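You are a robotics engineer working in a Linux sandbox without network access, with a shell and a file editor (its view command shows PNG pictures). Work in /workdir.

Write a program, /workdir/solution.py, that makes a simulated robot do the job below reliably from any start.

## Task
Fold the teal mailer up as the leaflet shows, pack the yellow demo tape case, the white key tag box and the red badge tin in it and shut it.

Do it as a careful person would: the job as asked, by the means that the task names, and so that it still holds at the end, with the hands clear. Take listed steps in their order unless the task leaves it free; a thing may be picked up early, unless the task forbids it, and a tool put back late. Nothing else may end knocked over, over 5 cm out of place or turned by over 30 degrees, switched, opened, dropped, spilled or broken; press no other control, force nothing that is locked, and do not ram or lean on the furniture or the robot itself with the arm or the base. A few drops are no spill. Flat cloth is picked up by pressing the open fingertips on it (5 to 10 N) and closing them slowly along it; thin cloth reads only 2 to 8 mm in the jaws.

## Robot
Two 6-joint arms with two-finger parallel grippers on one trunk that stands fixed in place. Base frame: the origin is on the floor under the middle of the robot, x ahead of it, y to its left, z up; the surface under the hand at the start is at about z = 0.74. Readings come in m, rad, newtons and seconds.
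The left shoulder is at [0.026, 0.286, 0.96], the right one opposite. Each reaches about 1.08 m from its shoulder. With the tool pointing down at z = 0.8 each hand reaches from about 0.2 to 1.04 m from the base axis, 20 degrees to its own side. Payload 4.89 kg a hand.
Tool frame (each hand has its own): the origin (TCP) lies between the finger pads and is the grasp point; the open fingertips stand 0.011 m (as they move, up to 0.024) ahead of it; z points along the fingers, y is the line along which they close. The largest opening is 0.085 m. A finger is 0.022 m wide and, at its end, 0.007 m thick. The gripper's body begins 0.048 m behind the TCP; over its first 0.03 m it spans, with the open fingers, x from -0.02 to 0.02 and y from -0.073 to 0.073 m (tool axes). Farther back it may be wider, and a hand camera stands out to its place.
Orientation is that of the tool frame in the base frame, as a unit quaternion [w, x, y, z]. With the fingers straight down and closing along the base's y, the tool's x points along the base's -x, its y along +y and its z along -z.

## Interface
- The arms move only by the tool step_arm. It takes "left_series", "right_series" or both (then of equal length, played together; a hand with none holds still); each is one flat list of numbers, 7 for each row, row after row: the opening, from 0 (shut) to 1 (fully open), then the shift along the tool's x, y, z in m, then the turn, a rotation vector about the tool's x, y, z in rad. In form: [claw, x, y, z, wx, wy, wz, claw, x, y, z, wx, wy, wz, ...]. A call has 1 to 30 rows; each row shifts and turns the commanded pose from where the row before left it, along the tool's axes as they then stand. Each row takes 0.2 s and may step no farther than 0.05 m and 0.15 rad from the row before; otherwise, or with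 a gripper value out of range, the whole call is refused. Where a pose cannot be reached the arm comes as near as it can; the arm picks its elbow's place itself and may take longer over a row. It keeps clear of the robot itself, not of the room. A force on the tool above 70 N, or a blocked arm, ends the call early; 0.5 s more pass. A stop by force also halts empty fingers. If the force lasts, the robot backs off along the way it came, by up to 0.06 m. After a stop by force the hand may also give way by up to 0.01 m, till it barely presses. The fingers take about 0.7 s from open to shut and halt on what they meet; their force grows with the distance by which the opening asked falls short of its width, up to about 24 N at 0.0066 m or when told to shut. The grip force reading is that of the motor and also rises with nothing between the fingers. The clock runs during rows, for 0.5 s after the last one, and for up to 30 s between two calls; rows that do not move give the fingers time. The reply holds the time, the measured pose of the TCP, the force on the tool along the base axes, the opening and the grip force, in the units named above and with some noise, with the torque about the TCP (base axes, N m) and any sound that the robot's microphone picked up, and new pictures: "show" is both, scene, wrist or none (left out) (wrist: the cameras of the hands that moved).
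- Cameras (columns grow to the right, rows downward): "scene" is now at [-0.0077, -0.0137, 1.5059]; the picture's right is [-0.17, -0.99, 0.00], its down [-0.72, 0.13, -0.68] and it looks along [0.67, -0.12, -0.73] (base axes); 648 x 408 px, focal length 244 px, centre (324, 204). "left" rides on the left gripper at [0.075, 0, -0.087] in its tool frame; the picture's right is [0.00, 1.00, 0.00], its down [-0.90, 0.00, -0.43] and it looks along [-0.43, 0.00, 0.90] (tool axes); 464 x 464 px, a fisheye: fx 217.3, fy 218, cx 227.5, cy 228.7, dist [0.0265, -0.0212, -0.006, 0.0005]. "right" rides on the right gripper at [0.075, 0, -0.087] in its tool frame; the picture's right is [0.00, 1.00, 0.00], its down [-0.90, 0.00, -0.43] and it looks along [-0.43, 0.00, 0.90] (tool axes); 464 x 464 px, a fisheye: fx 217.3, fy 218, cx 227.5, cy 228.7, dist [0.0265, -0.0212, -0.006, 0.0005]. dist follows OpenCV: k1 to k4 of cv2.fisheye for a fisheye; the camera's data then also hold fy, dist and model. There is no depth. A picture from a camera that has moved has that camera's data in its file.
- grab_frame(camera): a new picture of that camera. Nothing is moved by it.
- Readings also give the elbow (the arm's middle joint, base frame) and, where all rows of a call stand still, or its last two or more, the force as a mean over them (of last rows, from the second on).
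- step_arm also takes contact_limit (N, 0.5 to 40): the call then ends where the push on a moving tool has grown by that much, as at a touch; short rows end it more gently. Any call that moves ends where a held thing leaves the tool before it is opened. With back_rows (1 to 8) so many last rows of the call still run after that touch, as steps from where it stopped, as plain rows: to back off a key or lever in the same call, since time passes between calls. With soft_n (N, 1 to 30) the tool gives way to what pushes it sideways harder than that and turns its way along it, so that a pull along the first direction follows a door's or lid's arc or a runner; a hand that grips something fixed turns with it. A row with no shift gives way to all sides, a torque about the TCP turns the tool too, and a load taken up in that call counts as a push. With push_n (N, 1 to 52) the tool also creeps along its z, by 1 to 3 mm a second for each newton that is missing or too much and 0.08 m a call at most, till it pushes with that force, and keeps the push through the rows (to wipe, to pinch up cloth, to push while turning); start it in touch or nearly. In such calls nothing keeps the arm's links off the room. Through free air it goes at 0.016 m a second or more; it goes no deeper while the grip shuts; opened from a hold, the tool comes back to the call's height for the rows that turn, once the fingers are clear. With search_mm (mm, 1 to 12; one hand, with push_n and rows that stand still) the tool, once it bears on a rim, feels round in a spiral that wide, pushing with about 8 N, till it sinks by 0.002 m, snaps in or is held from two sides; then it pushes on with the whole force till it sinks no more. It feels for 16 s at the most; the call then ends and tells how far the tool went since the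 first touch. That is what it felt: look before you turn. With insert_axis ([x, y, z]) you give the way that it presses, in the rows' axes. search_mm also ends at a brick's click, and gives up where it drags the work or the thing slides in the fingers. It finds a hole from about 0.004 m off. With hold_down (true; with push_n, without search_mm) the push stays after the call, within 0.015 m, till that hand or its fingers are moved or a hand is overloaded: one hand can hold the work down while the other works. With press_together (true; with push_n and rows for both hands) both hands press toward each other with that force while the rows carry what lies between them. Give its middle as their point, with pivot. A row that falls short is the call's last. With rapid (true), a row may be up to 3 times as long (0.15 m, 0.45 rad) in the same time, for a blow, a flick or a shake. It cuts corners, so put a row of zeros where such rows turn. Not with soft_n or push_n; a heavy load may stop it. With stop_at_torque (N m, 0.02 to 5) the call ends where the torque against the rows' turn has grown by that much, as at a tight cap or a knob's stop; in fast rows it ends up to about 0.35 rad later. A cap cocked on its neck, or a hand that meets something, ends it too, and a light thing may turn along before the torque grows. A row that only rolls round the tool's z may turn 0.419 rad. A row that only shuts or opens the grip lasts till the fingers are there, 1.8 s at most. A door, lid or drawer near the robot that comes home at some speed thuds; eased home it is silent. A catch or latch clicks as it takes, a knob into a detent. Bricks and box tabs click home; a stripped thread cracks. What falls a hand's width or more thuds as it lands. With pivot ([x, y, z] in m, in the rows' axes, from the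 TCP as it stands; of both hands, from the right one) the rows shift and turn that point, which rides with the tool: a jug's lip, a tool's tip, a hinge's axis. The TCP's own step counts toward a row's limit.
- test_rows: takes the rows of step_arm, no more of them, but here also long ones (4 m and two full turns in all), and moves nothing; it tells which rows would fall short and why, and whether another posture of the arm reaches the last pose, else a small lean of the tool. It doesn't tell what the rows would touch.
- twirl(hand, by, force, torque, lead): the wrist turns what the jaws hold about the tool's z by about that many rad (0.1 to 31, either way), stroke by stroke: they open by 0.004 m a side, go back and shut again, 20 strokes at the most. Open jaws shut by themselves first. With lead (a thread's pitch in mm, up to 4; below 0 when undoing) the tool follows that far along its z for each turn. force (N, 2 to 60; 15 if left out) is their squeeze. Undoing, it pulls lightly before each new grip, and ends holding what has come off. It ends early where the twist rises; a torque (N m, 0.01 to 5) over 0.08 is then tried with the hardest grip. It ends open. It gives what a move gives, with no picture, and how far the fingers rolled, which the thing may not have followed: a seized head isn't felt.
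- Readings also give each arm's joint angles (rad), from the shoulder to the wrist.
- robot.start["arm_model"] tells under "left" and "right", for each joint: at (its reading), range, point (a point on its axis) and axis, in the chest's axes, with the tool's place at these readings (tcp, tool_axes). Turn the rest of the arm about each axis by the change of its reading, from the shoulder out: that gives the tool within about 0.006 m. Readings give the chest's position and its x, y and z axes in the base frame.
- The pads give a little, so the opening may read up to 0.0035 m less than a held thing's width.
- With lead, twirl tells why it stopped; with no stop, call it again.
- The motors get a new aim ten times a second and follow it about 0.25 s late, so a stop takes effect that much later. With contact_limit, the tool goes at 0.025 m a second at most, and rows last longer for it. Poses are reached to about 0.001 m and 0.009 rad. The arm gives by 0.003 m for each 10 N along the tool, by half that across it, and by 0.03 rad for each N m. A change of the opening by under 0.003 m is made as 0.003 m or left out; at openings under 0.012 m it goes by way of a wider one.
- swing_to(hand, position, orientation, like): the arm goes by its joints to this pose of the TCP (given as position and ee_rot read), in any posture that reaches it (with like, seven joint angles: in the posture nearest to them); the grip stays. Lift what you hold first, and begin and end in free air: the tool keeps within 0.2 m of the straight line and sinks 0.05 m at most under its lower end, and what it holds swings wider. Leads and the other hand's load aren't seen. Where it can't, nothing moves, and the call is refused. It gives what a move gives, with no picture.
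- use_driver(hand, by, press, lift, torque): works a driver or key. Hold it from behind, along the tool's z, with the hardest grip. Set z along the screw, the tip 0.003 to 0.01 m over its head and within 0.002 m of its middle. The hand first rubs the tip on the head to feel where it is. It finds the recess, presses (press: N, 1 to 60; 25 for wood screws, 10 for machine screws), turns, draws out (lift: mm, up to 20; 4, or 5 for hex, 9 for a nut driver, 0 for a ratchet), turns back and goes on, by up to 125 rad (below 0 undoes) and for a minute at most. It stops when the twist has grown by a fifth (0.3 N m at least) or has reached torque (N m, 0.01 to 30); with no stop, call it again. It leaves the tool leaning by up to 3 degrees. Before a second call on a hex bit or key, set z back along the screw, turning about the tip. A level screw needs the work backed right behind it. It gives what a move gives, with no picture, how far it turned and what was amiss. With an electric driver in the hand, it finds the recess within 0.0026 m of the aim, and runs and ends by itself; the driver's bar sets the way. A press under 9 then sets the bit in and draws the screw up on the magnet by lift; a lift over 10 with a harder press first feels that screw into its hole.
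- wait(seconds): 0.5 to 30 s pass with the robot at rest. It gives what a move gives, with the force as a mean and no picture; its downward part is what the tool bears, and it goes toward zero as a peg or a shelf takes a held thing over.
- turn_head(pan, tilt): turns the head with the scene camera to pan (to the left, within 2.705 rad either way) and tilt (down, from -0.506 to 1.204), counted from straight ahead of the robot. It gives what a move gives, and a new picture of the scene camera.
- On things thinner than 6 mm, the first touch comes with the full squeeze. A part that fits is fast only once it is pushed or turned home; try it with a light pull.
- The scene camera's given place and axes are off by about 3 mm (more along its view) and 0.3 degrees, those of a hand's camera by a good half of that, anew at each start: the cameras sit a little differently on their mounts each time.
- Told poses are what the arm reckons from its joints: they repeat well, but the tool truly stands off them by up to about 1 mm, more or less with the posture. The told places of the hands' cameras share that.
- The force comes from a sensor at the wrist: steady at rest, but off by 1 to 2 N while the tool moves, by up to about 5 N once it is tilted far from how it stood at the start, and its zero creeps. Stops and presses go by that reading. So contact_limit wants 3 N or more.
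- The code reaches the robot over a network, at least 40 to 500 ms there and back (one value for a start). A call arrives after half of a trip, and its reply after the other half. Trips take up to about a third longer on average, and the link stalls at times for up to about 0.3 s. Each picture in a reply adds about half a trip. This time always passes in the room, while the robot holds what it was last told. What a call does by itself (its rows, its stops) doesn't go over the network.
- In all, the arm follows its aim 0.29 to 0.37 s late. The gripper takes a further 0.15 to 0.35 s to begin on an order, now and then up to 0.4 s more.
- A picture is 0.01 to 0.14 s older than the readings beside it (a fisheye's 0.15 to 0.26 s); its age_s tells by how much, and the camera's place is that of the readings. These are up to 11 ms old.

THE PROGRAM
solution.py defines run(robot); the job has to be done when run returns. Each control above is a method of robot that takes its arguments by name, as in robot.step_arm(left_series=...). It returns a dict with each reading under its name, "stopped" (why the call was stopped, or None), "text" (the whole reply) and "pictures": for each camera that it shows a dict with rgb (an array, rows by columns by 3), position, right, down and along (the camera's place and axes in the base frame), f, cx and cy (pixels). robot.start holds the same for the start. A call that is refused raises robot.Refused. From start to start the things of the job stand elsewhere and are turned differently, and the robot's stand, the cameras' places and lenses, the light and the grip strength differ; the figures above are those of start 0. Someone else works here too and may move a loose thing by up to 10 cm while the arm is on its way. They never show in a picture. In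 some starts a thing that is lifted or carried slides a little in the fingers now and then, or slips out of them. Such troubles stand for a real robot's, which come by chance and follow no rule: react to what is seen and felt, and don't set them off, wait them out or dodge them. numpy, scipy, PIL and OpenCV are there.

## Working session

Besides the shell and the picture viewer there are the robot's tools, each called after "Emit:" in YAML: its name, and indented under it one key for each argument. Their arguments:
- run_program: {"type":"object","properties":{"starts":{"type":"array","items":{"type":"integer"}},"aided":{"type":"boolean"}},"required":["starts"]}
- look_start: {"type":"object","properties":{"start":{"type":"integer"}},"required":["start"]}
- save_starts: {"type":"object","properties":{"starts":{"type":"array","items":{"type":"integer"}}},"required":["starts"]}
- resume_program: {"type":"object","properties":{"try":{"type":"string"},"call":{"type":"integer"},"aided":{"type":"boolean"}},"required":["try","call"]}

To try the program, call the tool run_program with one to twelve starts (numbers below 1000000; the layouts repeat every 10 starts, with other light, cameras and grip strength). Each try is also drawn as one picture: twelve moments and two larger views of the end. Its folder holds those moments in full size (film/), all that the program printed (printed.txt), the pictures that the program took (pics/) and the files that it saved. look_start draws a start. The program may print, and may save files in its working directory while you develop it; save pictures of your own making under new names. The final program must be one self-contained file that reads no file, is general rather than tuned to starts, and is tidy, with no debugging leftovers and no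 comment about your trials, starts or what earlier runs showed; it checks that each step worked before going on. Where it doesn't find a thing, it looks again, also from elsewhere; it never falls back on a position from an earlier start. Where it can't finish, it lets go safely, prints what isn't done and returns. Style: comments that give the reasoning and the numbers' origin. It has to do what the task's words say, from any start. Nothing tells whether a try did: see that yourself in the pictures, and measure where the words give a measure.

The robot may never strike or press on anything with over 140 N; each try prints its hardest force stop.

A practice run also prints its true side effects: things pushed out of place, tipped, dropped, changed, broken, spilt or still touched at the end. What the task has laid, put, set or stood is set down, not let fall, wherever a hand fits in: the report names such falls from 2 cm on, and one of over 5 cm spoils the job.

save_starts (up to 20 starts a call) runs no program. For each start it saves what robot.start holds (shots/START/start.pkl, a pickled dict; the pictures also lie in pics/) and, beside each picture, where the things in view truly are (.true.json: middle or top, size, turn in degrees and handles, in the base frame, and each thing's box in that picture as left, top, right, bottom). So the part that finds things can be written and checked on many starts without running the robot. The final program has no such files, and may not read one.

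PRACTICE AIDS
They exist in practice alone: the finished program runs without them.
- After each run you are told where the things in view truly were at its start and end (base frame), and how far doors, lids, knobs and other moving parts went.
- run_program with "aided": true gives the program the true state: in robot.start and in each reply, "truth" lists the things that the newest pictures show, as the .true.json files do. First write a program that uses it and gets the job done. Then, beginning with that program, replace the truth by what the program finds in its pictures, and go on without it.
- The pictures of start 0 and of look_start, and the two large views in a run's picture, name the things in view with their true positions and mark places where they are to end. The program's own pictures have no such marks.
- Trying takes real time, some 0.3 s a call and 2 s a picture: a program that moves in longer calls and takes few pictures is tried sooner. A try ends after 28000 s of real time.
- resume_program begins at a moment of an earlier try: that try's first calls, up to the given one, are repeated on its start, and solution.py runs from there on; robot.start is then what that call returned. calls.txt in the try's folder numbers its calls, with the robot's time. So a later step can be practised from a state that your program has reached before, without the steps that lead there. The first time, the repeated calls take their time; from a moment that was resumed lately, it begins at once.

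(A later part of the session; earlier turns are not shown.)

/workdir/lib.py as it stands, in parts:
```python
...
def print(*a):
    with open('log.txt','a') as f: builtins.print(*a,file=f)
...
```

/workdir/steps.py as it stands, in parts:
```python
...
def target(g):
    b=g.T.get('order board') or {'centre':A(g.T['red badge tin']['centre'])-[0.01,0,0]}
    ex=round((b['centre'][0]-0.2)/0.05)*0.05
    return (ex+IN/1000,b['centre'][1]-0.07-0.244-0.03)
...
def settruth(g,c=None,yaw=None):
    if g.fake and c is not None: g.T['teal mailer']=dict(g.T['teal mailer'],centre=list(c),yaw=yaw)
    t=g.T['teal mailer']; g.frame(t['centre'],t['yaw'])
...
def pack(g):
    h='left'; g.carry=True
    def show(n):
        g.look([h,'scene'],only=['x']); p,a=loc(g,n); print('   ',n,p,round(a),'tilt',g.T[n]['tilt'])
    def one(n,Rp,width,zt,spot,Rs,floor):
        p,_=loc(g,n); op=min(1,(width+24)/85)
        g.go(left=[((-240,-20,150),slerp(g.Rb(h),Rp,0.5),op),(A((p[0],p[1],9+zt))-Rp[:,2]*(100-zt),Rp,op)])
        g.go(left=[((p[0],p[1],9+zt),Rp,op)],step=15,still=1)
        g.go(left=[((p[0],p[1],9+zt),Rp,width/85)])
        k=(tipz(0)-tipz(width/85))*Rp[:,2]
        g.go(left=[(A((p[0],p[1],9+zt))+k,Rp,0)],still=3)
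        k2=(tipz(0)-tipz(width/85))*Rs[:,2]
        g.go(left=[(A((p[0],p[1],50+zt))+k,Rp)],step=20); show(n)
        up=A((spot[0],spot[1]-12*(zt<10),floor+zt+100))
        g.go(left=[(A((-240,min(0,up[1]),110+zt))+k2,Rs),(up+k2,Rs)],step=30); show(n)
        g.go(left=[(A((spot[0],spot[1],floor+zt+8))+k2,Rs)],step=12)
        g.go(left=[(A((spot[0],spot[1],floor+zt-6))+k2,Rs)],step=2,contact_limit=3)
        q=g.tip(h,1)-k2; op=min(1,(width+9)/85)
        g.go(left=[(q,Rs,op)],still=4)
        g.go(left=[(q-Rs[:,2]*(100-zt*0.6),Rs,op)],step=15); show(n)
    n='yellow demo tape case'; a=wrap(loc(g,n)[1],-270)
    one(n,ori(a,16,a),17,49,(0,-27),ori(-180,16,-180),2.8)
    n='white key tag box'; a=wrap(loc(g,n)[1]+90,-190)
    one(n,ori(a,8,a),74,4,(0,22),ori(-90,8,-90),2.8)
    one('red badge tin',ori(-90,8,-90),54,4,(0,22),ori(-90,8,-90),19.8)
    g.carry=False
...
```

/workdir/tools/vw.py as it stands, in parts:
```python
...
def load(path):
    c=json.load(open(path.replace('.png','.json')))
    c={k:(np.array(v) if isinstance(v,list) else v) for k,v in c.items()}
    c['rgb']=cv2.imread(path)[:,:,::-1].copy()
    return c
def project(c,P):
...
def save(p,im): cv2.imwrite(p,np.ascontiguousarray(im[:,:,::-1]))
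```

```bash
cd /workdir
cat > t2.py <<'E'
import sys,json; sys.path.insert(0,'tools')
from vw import *
np.set_printoptions(precision=2,suppress=True,linewidth=200)
def rz(a):
    a=np.radians(a); return np.array([[np.cos(a),-np.sin(a),0],[np.sin(a),np.cos(a),0],[0,0,1]])
for s in range(20):
  T={}
  for cn in ('scene','left','right'):
    for t in json.load(open(f'shots/{s}/pics/000_{cn}.true.json'))['things']: T[t['name']]=t
  o=[]
  for cn in ('scene','left','right'):
    c=load(f'shots/{s}/pics/000_{cn}.png')
    def col(name,pts):
        if name not in T: return np.zeros(3,int)
        t=T[name]; P=np.array(t['centre'])+np.array(pts)/1000@rz(t['yaw']).T
        px=project(c,P).round().astype(int); H,W=c['rgb'].shape[:2]
        px=np.clip(px,0,[W-1,H-1]); return np.median(c['rgb'][px[:,1],px[:,0]],0).astype(int)
    g=lambda a,b,z:[(x,y,z) for x in np.linspace(-a,a,7) for y in np.linspace(-b,b,7)]
    teal=col('teal mailer',g(150,40,1)); tab=col('teal mailer',[(x,y,0) for x in (-200,-180,180,200) for y in (100,120,140)])
    o.append('%s teal %s table %s'%(cn[0],teal,tab)+(' key %s board %s'%(col('white key tag box',g(25,15,8)),col('order board',[(x,y,4) for x in (-55,55) for y in (-20,0,20,40)])) if cn=='left' else ''))
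  print(s,' | '.join(o).replace('  ',' '))
E
python t2.py
```

```text
0 s teal [118 176 185] table [216 198 180] | l teal [129 181 193] table [217 208 203] key [219 223 230] board [184 188 200] | r teal [136 188 198] table [228 211 197]
1 s teal [118 173 181] table [213 195 178] | l teal [170 215 217] table [252 240 229] key [254 253 251] board [223 222 224] | r teal [175 220 222] table [175 159 152]
2 s teal [126 189 196] table [219 209 194] | l teal [121 160 158] table [135 123 118] key [204 199 195] board [170 165 164] | r teal [116 170 173] table [201 184 166]
3 s teal [110 164 171] table [211 190 172] | l teal [108 165 175] table [153 175 173] key [202 209 213] board [162 171 177] | r teal [148 203 207] table [254 225 203]
4 s teal [131 182 189] table [216 205 194] | l teal [166 194 193] table [160 145 135] key [230 224 219] board [206 200 199] | r teal [177 223 229] table [240 229 220]
5 s teal [131 180 181] table [214 200 185] | l teal [151 189 188] table [241 224 215] key [237 228 224] board [198 189 189] | r teal [151 195 197] table [231 212 201]
6 s teal [106 162 169] table [210 182 160] | l teal [120 174 178] table [223 207 193] key [223 218 217] board [181 178 183] | r teal [119 173 175] table [229 191 164]
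7 s teal [111 164 171] table [206 185 168] | l teal [170 222 233] table [253 250 243] key [253 255 255] board [0 0 0] | r teal [139 184 195] table [162 153 149]
8 s teal [114 175 187] table [214 200 183] | l teal [125 178 186] table [228 204 191] key [230 223 222] board [179 177 184] | r teal [118 165 171] table [73 69 70]
9 s teal [118 173 171] table [229 197 171] | l teal [144 179 178] table [219 199 186] key [229 219 216] board [0 0 0] | r teal [152 195 188] table [236 212 189]
10 s teal [134 187 193] table [228 205 186] | l teal [144 182 184] table [219 203 189] key [216 211 209] board [186 183 186] | r teal [150 199 207] table [232 217 204]
11 s teal [111 170 165] table [224 194 165] | l teal [154 206 206] table [248 228 218] key [254 251 251] board [212 207 209] | r teal [139 197 194] table [247 225 202]
12 s teal [116 168 171] table [212 186 164] | l teal [131 179 182] table [153 143 137] key [222 222 223] board [182 183 186] | r teal [129 188 192] table [236 209 186]
13 s teal [131 183 187] table [227 204 185] | l teal [156 216 221] table [149 146 147] key [255 255 255] board [212 213 219] | r teal [120 159 158] table [154 131 118]
14 s teal [150 201 209] table [235 223 216] | l teal [163 206 213] table [241 235 233] key [242 244 249] board [207 208 216] | r teal [162 206 207] table [142 127 116]
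15 s teal [134 180 182] table [155 134 117] | l teal [170 218 229] table [216 208 203] key [249 255 255] board [221 229 241] | r teal [160 194 198] table [126 118 113]
16 s teal [108 168 175] table [196 189 174] | l teal [137 186 191] table [227 210 196] key [235 233 233] board [199 198 204] | r teal [136 192 199] table [230 214 200]
17 s teal [120 174 177] table [213 191 172] | l teal [166 216 227] table [241 237 236] key [253 255 255] board [218 225 237] | r teal [147 181 187] table [215 200 191]
18 s teal [132 186 185] table [238 215 191] | l teal [131 173 173] table [218 206 198] key [227 221 219] board [0 0 0] | r teal [130 179 178] table [227 206 188]
19 s teal [166 208 207] table [244 224 207] | l teal [169 206 207] table [226 221 214] key [233 237 237] board [204 208 210] | r teal [166 219 235] table [222 232 236]
```

```bash
cd /workdir && ls runs/033_start0/pics/*.png | wc -l && python - <<'E'
import sys,glob; sys.path.insert(0,'tools')
from vw import *
fs=sorted(glob.glob('runs/033_start0/pics/*.png'))
print([f.split('/')[-1][:-4] for f in fs])
E
```

```text
114
['000_left', '000_right', '000_scene', '010_right', '025_scene', '037_scene', '041_scene', '045_scene', '057_scene', '065_scene', '069_scene', '073_scene', '075_scene', '076_right', '077_left', '083_scene', '084_left', '085_right', '093_scene', '094_left', '095_right', '103_scene', '104_left', '105_right', '112_scene', '113_left', '114_right', '121_scene', '122_left', '123_right', '130_scene', '131_left', '132_right', '135_scene', '136_left', '137_right', '141_scene', '142_left', '143_right', '146_scene', '147_left', '148_right', '156_left', '158_left', '162_left', '165_left', '170_left', '173_left', '180_scene', '181_left', '182_right', '190_right', '192_right', '195_right', '197_right', '203_right',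 '206_right', '209_scene', '210_left', '218_left', '219_scene', '221_left', '222_scene', '227_left', '228_scene', '234_left', '235_scene', '237_left', '238_scene', '243_left', '244_scene', '250_left', '251_scene', '253_left', '254_scene', '259_left', '260_scene', '265_scene', '268_scene', '270_scene', '273_scene', '274_left', '280_scene', '283_scene', '285_scene', '288_scene', '289_right', '293_scene', '295_scene', '300_scene', '305_scene', '306_right', '308_scene', '309_right', '311_scene', '312_right', '314_scene', '315_right', '317_scene', '318_right', '320_scene', '321_right', '323_scene', '324_right', '326_scene', '327_right', '330_scene', '331_right', '333_scene', '334_right', '337_scene', '338_right', '340_scene', '341_right']
```

```bash
cd /workdir && python tools/sheet.py 033_start0 010_right 076_right 077_left 122_left 173_left 210_left 218_left 234_left 289_right
```

```text
(no output)
```

View /workdir/pics/s.png

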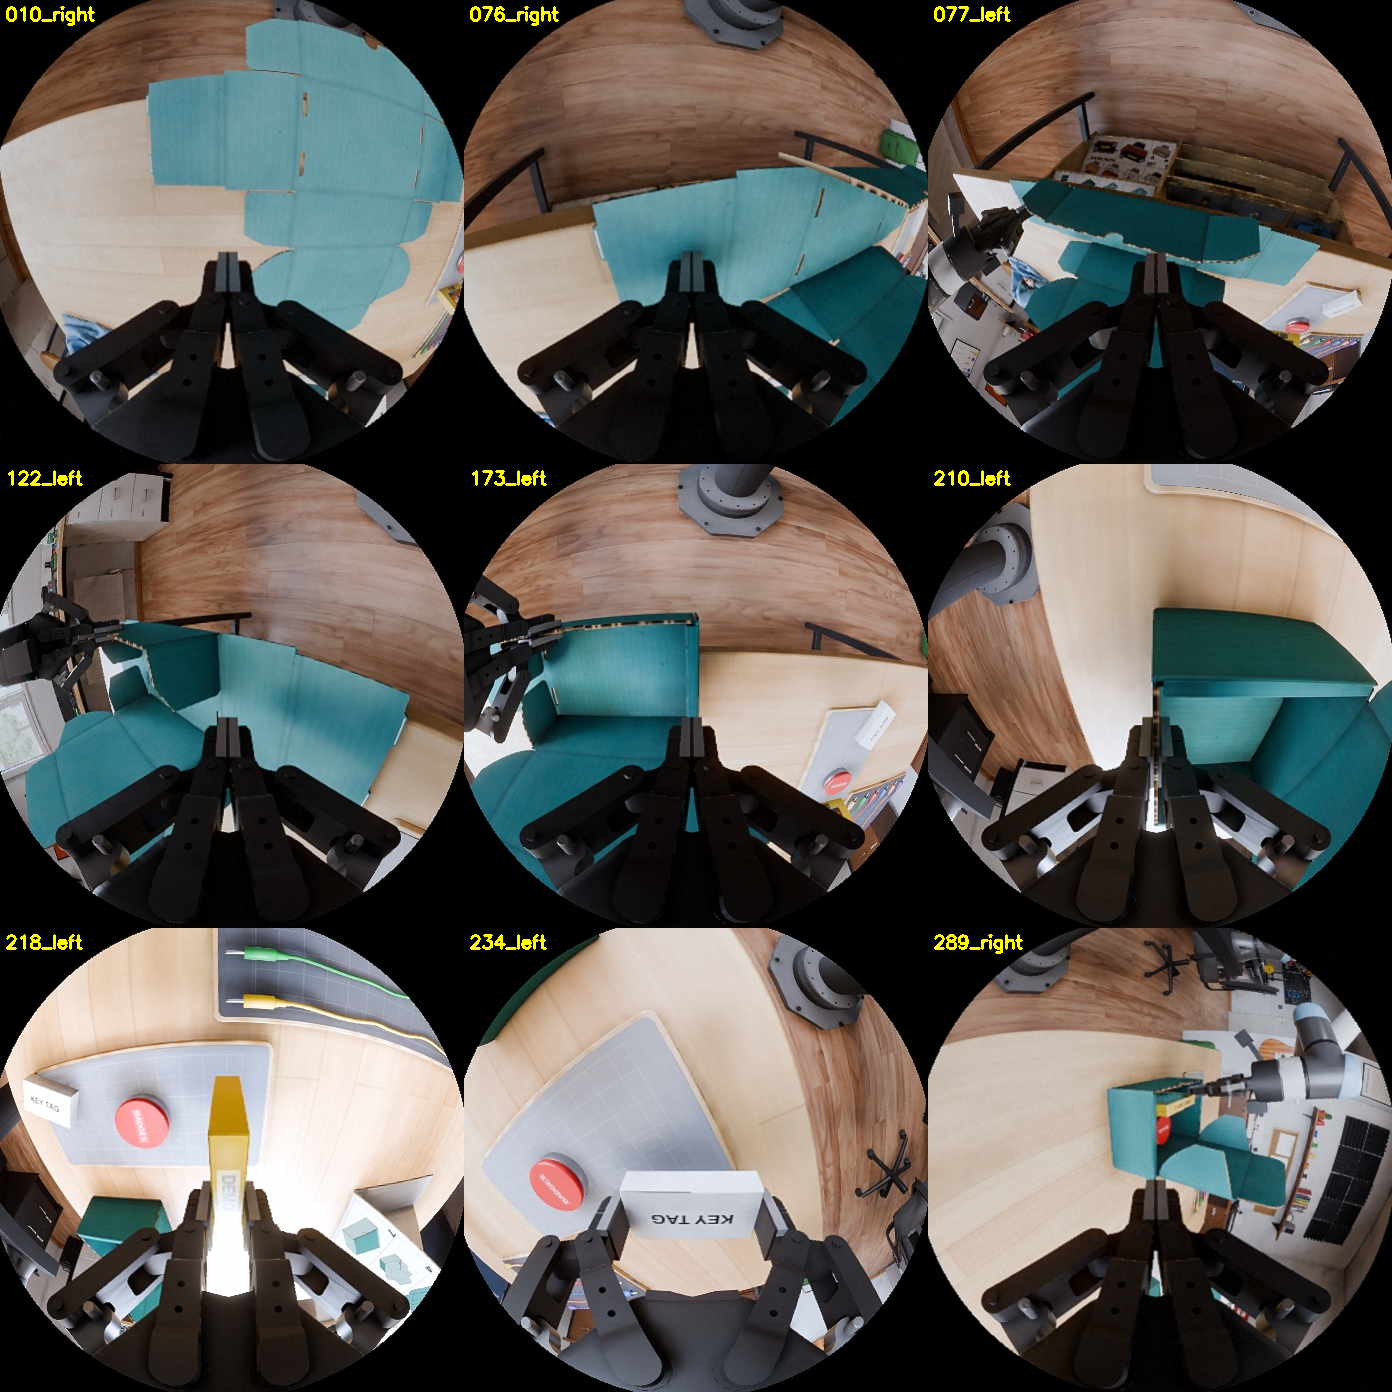

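```bash
cd /workdir && python - <<'E'
import sys,glob; sys.path.insert(0,'tools')
from vw import *
def L(r): return [f for f in sorted(glob.glob(f'runs/{r}/pics/*_left.png')) if 215<int(f.split('/')[-1][:3])<290]
a=L('033_start0');b=L('033_start4');c=L('033_start8')
print([[f[-12:-9] for f in x] for x in (a,b,c)])
fs=[a[2],a[5],a[8],b[4],b[5],b[6],c[0],c[3],c[6]]
T=[]
for f in fs:
    im=np.ascontiguousarray(load(f)['rgb'][40:380,32:432]); cv2.putText(im,f[9:15]+f[-13:-4],(5,20),0,0.6,(255,255,0),2); T.append(im)
save('pics/s.png',np.vstack([np.hstack(T[i:i+3]) for i in (0,3,6)]))
E
```

```text
[['218', '221', '227', '234', '237', '243', '250', '253', '259', '274'], ['216', '224', '227', '233', '240', '243', '249', '256', '259', '265', '280'], ['217', '220', '226', '233', '236', '242', '249', '252', '258', '273']]
```

View /workdir/pics/s.png

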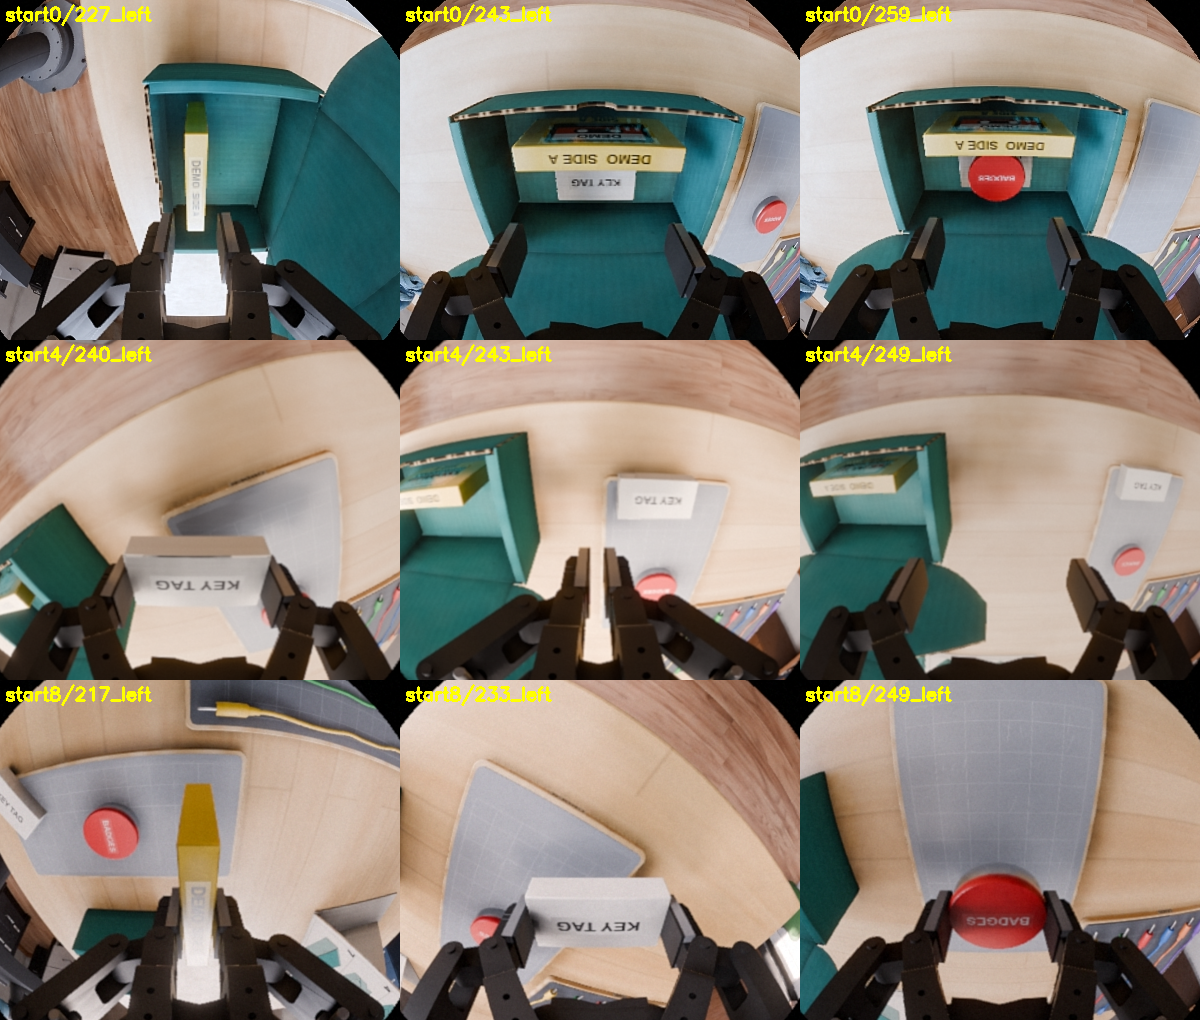

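```bash
mkdir -p /workdir/src && cd /workdir && cat > src/a_model.py <<'E'
"""Fold the teal mailer, pack the three things in it and shut it.

Lengths are in mm and angles in degrees. The mailer's frame has its origin on the table under the middle of
the base panel, u to the right, v toward the lid (away from the robot) and w up.

The plan follows the leaflet. A flat panel cannot be pinched off the table, so the blank is first drawn to the
table's near edge, where a finger gets under it. Folded card springs back, so each crease is overbent and held
for a while. The mailer weighs next to nothing: one hand holds it while the other folds.
"""
import itertools
import re
from dataclasses import dataclass

import cv2
import numpy as np
from scipy.spatial.transform import Rotation


class Trouble(Exception):
    """A step did not work out as it should."""


# ---------------------------------------------------------------------------------------------------- geometry

def vec(*values):
    return np.array(values, float)


def cos(angle):
    return np.cos(np.radians(angle))


def sin(angle):
    return np.sin(np.radians(angle))


def unit(v):
    return np.asarray(v, float) / np.linalg.norm(v)


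def turn(angle, axis=(0, 0, 1)):
    return Rotation.from_rotvec(unit(axis) * np.radians(angle)).as_matrix()


def blend(first, second, share):
    """The orientation that lies this share of the way from the first to the second."""
    way = Rotation.from_matrix(first.T @ second).as_rotvec()
    return first @ Rotation.from_rotvec(way * np.clip(share, 0, 1)).as_matrix()


def wrap(angle, low, span=360):
    return (angle - low) % span + low


def densely(corners, spacing):
    """Points along a closed outline, which a fisheye shows as curved."""
    corners = np.asarray(corners, float)
    return np.vstack([np.linspace(a, b, int(np.linalg.norm(b - a) / spacing) + 1, endpoint=False)
                      for a, b in zip(corners, np.roll(corners, -1, 0))])


class Frame:
    """A level frame: its origin in the base frame and its turn about the vertical."""

    def __init__(self, x, y, z, yaw):
        self.origin, self.yaw, self.axes = vec(x, y, z), yaw, turn(yaw)

    def to_base(self, points):
        return self.origin + np.asarray(points, float) @ self.axes.T

    def from_base(self, points):
        return (np.asarray(points, float) - self.origin) @ self.axes

    def moved(self, u, v, w=0, yaw=0):
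        return Frame(*self.to_base((u, v, w)), self.yaw + yaw)


# The blank, measured in pictures of it lying flat; the card's thickness is what the jaws read on it.
CARD = 2.8
HALF_U, HALF_V = 93.3, 59.0     # the creases round the base
LID_HINGE, LID_DEPTH = 72.7, 114.7
WALL_U = 89.8                   # middle of a finished side wall: outer wall, ears and inner wall
SIDES = {'left': -1, 'right': 1}
ENDS = {'front': -1, 'back': 1}


def blank_panels():
    """name: (parent, a point on its crease, the way from the crease into the panel, outline)"""
    def box(u0, u1, v0, v1):
        return [(u0, v0), (u1, v0), (u1, v1), (u0, v1)]

    ear = [(90.5, 62.5), (142, 62.5), (146, 66), (146, 111.5), (121, 126), (90.5, 127)]
    wing = [(82, 134), (92, 135), (105, 141), (120, 152), (133, 166), (144, 182), (144, 215), (82, 238)]
    flap = [(77.5, 245), (77.5, 293), (72.5, 305), (60.5, 310)]
    panels = {
        'base': (None, None, None, box(-HALF_U, HALF_U, -HALF_V, HALF_V)),
        'front wall': ('base', (0, -HALF_V), (0, -1), box(-90.5, 90.5, -HALF_V, -130)),
        'back wall': ('base', (0, HALF_V), (0, 1), box(-90.5, 90.5, HALF_V, 130.3)),
        'lid': ('back wall', (0, 130.3), (0, 1), box(-82, 82, 130.3, 245)),
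        'flap': ('lid', (0, 245), (0, 1), flap + [(-u, v) for u, v in flap[::-1]]),
    }
    for side, s in SIDES.items():
        for name, parent, crease, outline in (
                ('front ear', 'front wall', 90.5, [(u, -v) for u, v in ear]),
                ('back ear', 'back wall', 90.5, ear),
                ('wing', 'lid', 82, wing),
                ('outer wall', 'base', HALF_U, box(HALF_U, 164.3, -60.5, 60.5)),
                ('wall top', f'{side} outer wall', 164.3, box(164.3, 171.3, -55.5, 55.5)),
                ('inner wall', f'{side} wall top', 171.3, box(171.3, 242, -54.5, 54.5))):
            panels[f'{side} {name}'] = (parent, (s * crease, 0), (s, 0), [(s * u, v) for u, v in outline])
    return panels


PANELS = blank_panels()
OUTLINES = {name: densely([(u, v, 0) for u, v in panel[3]], 25) for name, panel in PANELS.items()}


def mailer_faces(folds):
    """Each panel's outline and normal in the mailer's frame, with the creases at these angles."""
    placed = {'base': (np.eye(3), vec(0, 0, CARD / 2))}
    for name, (parent, point, way, _) in PANELS.items():
        if parent:
            bend, point = turn(folds.get(name, 0), (way[1], -way[0], 0)), vec(*point, 0)
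            axes, shift = placed[parent]
            placed[name] = axes @ bend, shift + axes @ (point - bend @ point)
    return [(OUTLINES[name] @ axes.T + shift, axes[:, 2]) for name, (axes, shift) in placed.items()]


@dataclass
class Lying:
    """How a thing lies: the frame under its middle, and its extent along that frame's axes."""
    frame: Frame
    size: tuple

    def covers(self, point, margin=0):
        return bool(np.all(np.abs(self.frame.from_base(point)[:2]) < vec(*self.size[:2]) / 2 + margin))

    def corners(self):
        signs = np.array(list(itertools.product((-0.5, 0.5), (-0.5, 0.5), (0, 1))))
        return self.frame.to_base(signs * self.size)

E
cat > src/b_vision.py <<'E'

# ------------------------------------------------------------------------------------------------------ seeing

class View:
    """A picture with its camera."""

    def __init__(self, picture):
        self.lens = picture
        self.place = 1000 * vec(*picture['position'])
        self.axes = np.array([picture['right'], picture['down'], picture['along']], float)
        self.rgb = cv2.GaussianBlur(np.asarray(picture['rgb'], np.float32), (0, 0), 0.7)
        r, g, b = cv2.split(self.rgb)
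        # In any light the card's green exceeds its red by 25 levels or more, with blue close to green; on wood,
        # mat and robot it does so by 5 at most. The map runs from +1 (card) to -1 (something else).
        self.teal = np.clip((g - r - 0.5 * np.abs(b - g - 4) - 14) / 10, -1, 1)
        # The black hands and the fisheye's rim hide what is behind them, and so count neither way.
        hidden = (self.rgb.max(2) < 85) & (self.teal < 0) & (np.abs(r - b) < 18)
        self.known = 1 - cv2.dilate(hidden.astype(np.float32), np.ones((3, 3)))
        self.teal *= self.known

    def project(self, points):
        x, y, z = np.moveaxis((points - self.place) @ self.axes.T, -1, 0)
        radius = np.maximum(np.hypot(x, y), 1e-6)
        off_axis = np.arctan2(radius, z)
        if self.lens.get('model') == 'fisheye':
            within = np.minimum(off_axis, 1.2)     # the polynomial holds only inside the picture
            bent = off_axis * (1 + sum(k * within ** (2 * i + 2) for i, k in enumerate(self.lens['dist'])))
        else:
            bent = np.tan(np.minimum(off_axis, 1.45))
        return np.stack([self.lens['cx'] + self.lens['f'] * bent * x / radius,
                         self.lens['cy'] + self.lens.get('fy', self.lens['f']) * bent * y / radius], -1)

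    def plan(self, image, frame, reach, grain):
        """The image as seen from straight above on the frame's level: rows along v, columns along u."""
        u, v = np.meshgrid(*(np.arange(-round(r / grain), round(r / grain) + 1) * grain for r in reach))
        pixels = self.project(frame.to_base(np.stack([u, v, 0 * u], -1))).astype(np.float32)
        return cv2.remap(image, pixels, None, cv2.INTER_LINEAR)

    def mailer_cover(self, frame, faces):
        """The pixels that the mailer would cover."""
        cover = np.zeros(self.teal.shape, np.uint8)
        eye = frame.from_base(self.place)
        for outline, normal in faces:
            near_face = outline + normal * np.sign(normal @ (eye - outline[0])) * CARD / 2
            cv2.fillPoly(cover, [np.int32(16 * self.project(frame.to_base(near_face)))], 1, shift=4)
        return cover

    def solid_cover(self, points):
        """The pixels that a convex body would cover."""
        cover = np.zeros(self.teal.shape, np.uint8)
        cv2.fillConvexPoly(cover, cv2.convexHull(np.int32(16 * self.project(points))), 1, shift=4)
        return cover


def total(image, cover):
    return cv2.mean(image, cover)[0] * cv2.countNonZero(cover)


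def climb(score, start, steps, halvings=5):
    """The nearest maximum of score, by trying a step along each axis and halving the steps."""
    best, height, steps = vec(*start), score(vec(*start)), vec(*steps)
    for _ in range(halvings):
        for _ in range(20):
            before = height
            for step in np.vstack([np.diag(steps), -np.diag(steps)]):
                if step.any() and (there := score(best + step)) > height:
                    best, height = best + step, there
            if height == before:
                break
        steps /= 2
    return best, height


def peak(scores, frame, grain):
    """The highest score of a plan and the frame at its place."""
    _, height, _, (column, row) = cv2.minMaxLoc(scores)
    rows, columns = scores.shape
    return height, frame.moved((column - columns // 2) * grain, (row - rows // 2) * grain)


def search_blank(views, level):
    """Roughly where the flat blank lies, anywhere in reach and at any turn."""
    grain, middle = 6, Frame(750, 0, level, 0)
    seen = sum(view.plan(view.teal, middle, (480, 750), grain) for view in views)
    found = []
    for yaw in range(-180, 180, 4):
        shape = np.zeros((111, 111), np.float32)
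        for outline, _ in mailer_faces({}):
            cv2.fillPoly(shape, [np.int32(np.round((outline @ turn(yaw).T)[:, :2] / grain + 55))], 1)
        height, frame = peak(cv2.filter2D(seen, -1, shape, borderType=cv2.BORDER_CONSTANT), middle, grain)
        found.append((height, frame.moved(0, 0, yaw=yaw)))
    return max(found, key=lambda f: f[0])[1]


def mailer_score(views, frame, folds):
    faces = mailer_faces(folds)
    return sum(total(view.teal, view.mailer_cover(frame, faces)) for view in views)


def mailer_match(views, frame, folds):
    """How much of the card in view, on and close round the mailer's outline, agrees with it: 0 to 1."""
    faces, both, either = mailer_faces(folds), 0, 200    # a few pixels prove nothing
    for view in views:
        cover = view.mailer_cover(frame, faces)
        teal = (view.teal > 0) & (cv2.dilate(cover, np.ones((25, 25))) > 0)
        cover = (cover > 0) & (view.known > 0)
        both, either = both + np.sum(teal & cover), either + np.sum(teal | cover)
    return both / either


def fit_mailer(views, frame, folds, loose=(), lift=False):
    """Shifts and turns the mailer, and bends its loose creases, till its outline covers the card best.

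    With lift, the height is fitted too; it follows from the blank's known size."""
    def apply(x):
        return frame.moved(*x[:4]), {**folds, **dict(zip(loose, x[4:]))}

    start = [0, 0, 0, 0] + [folds.get(name, 0) for name in loose]
    best, _ = climb(lambda x: mailer_score(views, *apply(x)), start, [8, 8, 8 * lift, 3] + [8] * len(loose))
    return apply(best)


def crease_angle(views, frame, folds, name, angles):
    """Which of these angles of one crease the pictures bear out best."""
    return max(angles, key=lambda angle: mailer_score(views, frame, {**folds, name: angle}))


def find_table_edge(view, level):
    """A frame on the table's near edge with v pointing onto the table, or None.

    The camera has to be over the table, so that the top is seen straight against the darker floor."""
    grain, found = 1.5, []
    light = np.log(view.rgb[..., 1] + 10)
    usable = cv2.erode(np.float32(view.teal < 0), np.ones((7, 7)))
    for yaw in np.arange(-98, -81.9, 0.5):
        middle = Frame(view.place[0] - 150, view.place[1], level, yaw)
        plan, valid = (view.plan(image, middle, (330, 160), grain) for image in (light, usable))
        # Each column has one vote at most: the top is lighter than the floor by 30 % or more.
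        step = np.clip((np.roll(plan, -2, 0) - np.roll(plan, 2, 0)) / 0.3, 0, 1) * (valid > 0.99)
        votes = cv2.GaussianBlur(step[3:-3].sum(1, keepdims=True), (1, 0), 0, sigmaY=1.5) * grain
        found.append(peak(votes, middle, grain))
    length, frame = max(found, key=lambda f: f[0])
    return frame if length > 150 else None

E
cat > t3.py <<'E'
import sys,json,pickle,time,glob
exec(open('src/a_model.py').read()+open('src/b_vision.py').read())
np.set_printoptions(precision=1,suppress=True,linewidth=200)
for s in range(20):
  T={}
  for cn in ('scene','left','right'):
    for t in json.load(open(f'shots/{s}/pics/000_{cn}.true.json'))['things']: T[t['name']]=t
  st=pickle.load(open(f'shots/{s}/start.pkl','rb')); V={k:View(p) for k,p in st['pictures'].items()}
  t0=time.time(); f=search_blank(list(V.values()),740); t1=time.time()
  m=T['teal mailer']; err=lambda f: np.r_[f.origin-1000*vec(*m['centre'][:2],0.74),f.yaw-m['yaw']]
  g,_=fit_mailer([V['left'],V['right']],f,{},lift=True); t2=time.time()
  e=[find_table_edge(V[h],740) for h in ('left','right')]
  print(s,m['yaw'],err(f),err(g),'%.2f %.2f'%(mailer_match([V['left'],V['right']],g,{}),mailer_match([V['left'],V['right']],g.moved(10,0),{})),[(round(V[h].place[0]),None if x is None else (round(x.origin[0]),x.yaw)) for h,x in zip(('left','right'),e)],'t %.1f %.1f %.1f'%(t1-t0,t2-t1,time.time()-t2))
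E
python t3.py | sed 's/np.float64//g'
```

```text
0 -77.0 [ 8. -4.  0.  1.] [ 1.2 -1.6 -1.  -0.1] 0.96 0.92 [(533, (437, (-90.0))), (562, (549, (-90.0)))] t 0.4 0.3 1.3
1 -115.0 [ 4.  5.  0. -1.] [ 0.9  0.9 -7.   0.5] 0.88 0.85 [(476, (386, (-89.5))), (550, (422, (-94.0)))] t 0.3 0.3 1.1
2 -114.0 [ 2.  3.  0. -2.] [ 3.8 -2.3 -6.  -0.5] 0.96 0.93 [(450, (450, (-90.0))), (585, (455, (-90.0)))] t 0.8 0.1 1.2
3 -108.0 [ 6. -2.  0.  0.] [ 2.8  1.1 -6.   0. ] 0.95 0.93 [(587, (449, (-89.5))), (553, (453, (-90.0)))] t 0.6 0.3 1.5
4 -131.0 [ 6.  1.  0. -1.] [ 3.2  0.1 -1.5 -0.4] 0.90 0.86 [(456, None), (568, None)] t 0.3 0.2 0.9
5 -96.0 [ 0. -3.  0.  0.] [-0.1  0.5 -9.  -0.2] 0.93 0.91 [(576, (448, (-89.5))), (596, (596, (-90.0)))] t 0.8 0.5 1.3
6 -76.0 [0. 1. 0. 0.] [-1.   0.8 -6.   0. ] 0.97 0.93 [(589, (451, (-90.0))), (587, (450, (-90.0)))] t 1.1 0.4 1.3
7 -103.0 [ 0. -3.  0. -1.] [ 0.5 -1.1 -5.5 -0.1] 0.94 0.91 [(422, (284, (-89.5))), (519, (442, (-90.5)))] t 0.9 0.4 1.5
8 -106.0 [-3. -6.  0.  2.] [ 0.6  0.3 -3.5  0.1] 0.97 0.93 [(629, (499, (-90.0))), (471, (307, (-89.0)))] t 0.7 0.4 1.2
9 -78.0 [ 1. -4.  0. -2.] [ 2.2 -2.3 -7.5 -0.3] 0.89 0.87 [(462, (378, (-89.5))), (533, (441, (-89.0)))] t 0.7 0.4 1.5
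10 -77.0 [ 2. -4.  0.  1.] [ 0.3 -1.3 -3.5 -0.5] 0.94 0.90 [(473, (396, (-90.0))), (568, (549, (-90.0)))] t 0.7 0.2 0.9
11 -115.0 [ 4.  5.  0. -1.] [ 0.  -0.9 -4.   0.1] 0.94 0.90 [(472, (388, (-89.0))), (618, (598, (-90.0)))] t 0.4 0.2 0.9
12 -114.0 [ 2.  3.  0. -2.] [ 2.  -1.5 -8.5 -0.1] 0.97 0.94 [(525, (450, (-90.0))), (614, (455, (-90.0)))] t 0.8 0.2 1.0
13 -108.0 [0. 4. 0. 0.] [ 1.6 -0.7 -7.   0. ] 0.94 0.91 [(453, (449, (-89.5))), (490, (449, (-90.0)))] t 0.4 0.2 0.9
14 -131.0 [ 6.  1.  0. -1.] [ 6.4 -0.  -6.  -0.8] 0.89 0.86 [(467, (390, (-89.0))), (548, (453, (-89.0)))] t 0.4 0.2 0.9
15 -96.0 [ 0. -3.  0.  0.] [ 0.9 -3.6 -4.   0. ] 0.94 0.91 [(526, (416, (-89.5))), (452, (366, (-91.5)))] t 0.4 0.4 2.1
16 -76.0 [ 6. -5.  0.  0.] [-0.4 -2.  -2.  -0.4] 0.97 0.92 [(520, (452, (-90.0))), (529, (448, (-90.0)))] t 0.7 0.5 1.7
17 -103.0 [ 6.  3.  0. -1.] [ 2.9 -3.4 -6.5  0.3] 0.94 0.90 [(510, (407, (-89.5))), (452, (271, (-88.0)))] t 0.4 0.5 1.3
18 -106.0 [ 3.  0.  0. -2.] [ 1.8 -2.2 -4.5 -0.1] 0.96 0.93 [(537, (500, (-90.0))), (553, (502, (-90.0)))] t 0.8 0.5 2.5
19 -78.0 [ 1.  2.  0. -2.] [ 1.6 -4.5 -4.  -0.5] 0.87 0.84 [(468, None), (452, None)] t 0.8 0.2 0.9
```

```bash
cd /workdir && python - <<'E'
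import re
s=open('src/b_vision.py').read()
s=s.replace("""        step = np.clip((np.roll(plan, -2, 0) - np.roll(plan, 2, 0)) / 0.3, 0, 1) * (valid > 0.99)
""","""        beyond, before = np.roll(plan, -2, 0), np.roll(plan, 2, 0)
        is_top = beyond > np.percentile(plan, 90) - 0.3
        step = np.clip((beyond - before) / 0.3, 0, 1) * is_top * (valid > 0.99)
""")
s+='''
def patch(image, width, height, du=0, dv=0):
    """The mean of a plan over a rectangle that stands off from each pixel by (du, dv); all in pixels."""
    mean = cv2.blur(image, (int(width) | 1, int(height) | 1))
    return np.roll(mean, (-round(dv), -round(du)), (0, 1))


def rims(plan, size, grain, band):
    """The plan's means just inside and just outside each side of a rectangle centred on each pixel."""
    a, b, band = size[0] / grain, size[1] / grain, band / grain
    inside, outside = [], []
    for sign in (-1, 1):
        for means, off in ((inside, -band), (outside, band)):
            means.append(patch(plan, band, 0.8 * b, du=sign * (a / 2 + off)))
            means.append(patch(plan, 0.8 * a, band, dv=sign * (b / 2 + off)))
    return np.array(inside), np.array(outside)


def find_board(view, edge):
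    """The order board: a grey mat on a wooden plate, bluer than the table all round its rim. Or None."""
    grain, size, found = 2, (140, 260, 9), []
    r, g, b = cv2.split(view.rgb)
    grey = np.clip((b - r) / (b + r + 20), -0.1, 0.05) * (view.teal < 0) - 0.1 * (view.teal >= 0)
    for yaw in range(-12, 13, 2):
        middle = Frame(edge.origin[0] + 200, view.place[1], edge.origin[2] + size[2], edge.yaw + yaw)
        inside, outside = rims(view.plan(grey, middle, (330, 260), grain), size, grain, 7)
        found.append(peak(np.clip(inside - outside, -0.05, 0.05).mean(0), middle, grain))
    height, frame = max(found, key=lambda f: f[0])
    return Lying(frame.moved(0, 0, -size[2]), size) if height > 0.015 else None


'''
open('src/b_vision.py','w').write(s)
E
cat > t4.py <<'E'
import sys,json,pickle,time,glob
exec(open('src/a_model.py').read()+open('src/b_vision.py').read())
np.set_printoptions(precision=1,suppress=True,linewidth=200)
out=[]
for s in range(20):
  T={}
  for k in (s,(s+10)%20):
   for cn in ('scene','left','right'):
    for t in json.load(open(f'shots/{k}/pics/000_{cn}.true.json'))['things']: T.setdefault(t['name'],t)
  st=pickle.load(open(f'shots/{s}/start.pkl','rb')); V={k:View(p) for k,p in st['pictures'].items()}
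  c=1000*(vec(*T['order board']['centre']) if 'order board' in T else vec(*T['red badge tin']['centre'])-[0.01,0,0])
  b=find_board(V['left'],Frame(c[0]-200,0,740,-90))
  print(s,None if b is None else (b.frame.origin[:2]-c[:2],b.frame.yaw),V['left'].place-c,end=' | ')
  im=V['left'].plan(V['left'].rgb,Frame(c[0],c[1],757,-90),(125,175),1)[::-1].clip(0,255).astype(np.uint8); out.append(im)
cv2.imwrite('pics/s.png',np.vstack([np.hstack(out[i:i+5]) for i in range(0,20,5)])[:,:,::-1])
E
python t4.py
```

```text
0 (array([10.2,  1.2]), -88) [-217.4   64.9  368.3] | 1 (array([213.5, 176.9]), -92) [-323.7   24.3  402.4] | 2 (array([-57.5,  -2.4]), -88) [-200.3   71.7  365.9] | 3 (array([-3.3,  4.6]), -86) [-55.9 129.1 326.4] | 4 (array([214.5, 181.3]), -92) [-343.9   54.7  407. ] | 5 (array([215.7, 179.8]), -96) [-224.4  136.1  412.2] | 6 (array([-1.9,  1.5]), -86) [-60.7  59.8 376.8] | 7 (array([-62.1,  -1.8]), -86) [-377.6   84.7  413.6] | 8 (array([-3.6,  2.8]), -86) [-70.8  95.3 318.8] | 9 (array([-55.1, -11.7]), -84) [-322.5   38.3  402.9] | 10 (array([-2.5,  0.2]), -88) [-277.3   44.3  352.1] | 11 (array([212. , 180.8]), -90) [-327.6   44.8  372. ] | 12 (array([-62. ,  -2.2]), -90) [-125.3   19.8  405.1] | 13 (array([-61.4,  -2.4]), -86) [-189.9   66.   368. ] | 14 (array([-2. , -0.9]), -90) [-333.2   17.1  342.1] | 15 (array([ 3.7, -3.9]), -86) [-274.5  106.1  412.7] | 16 (array([-53.4,   0.7]), -86) [-130.1   68.6  368.9] | 17 (array([-65.4,   2.9]), -94) [-289.8   20.4  411.9] | 18 (array([-2.8, -1.1]), -88) [-162.6  205.1  424.4] | 19 (array([-57.8,  -6.9]), -84) [-317.3   17.3  386.4] | 
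```

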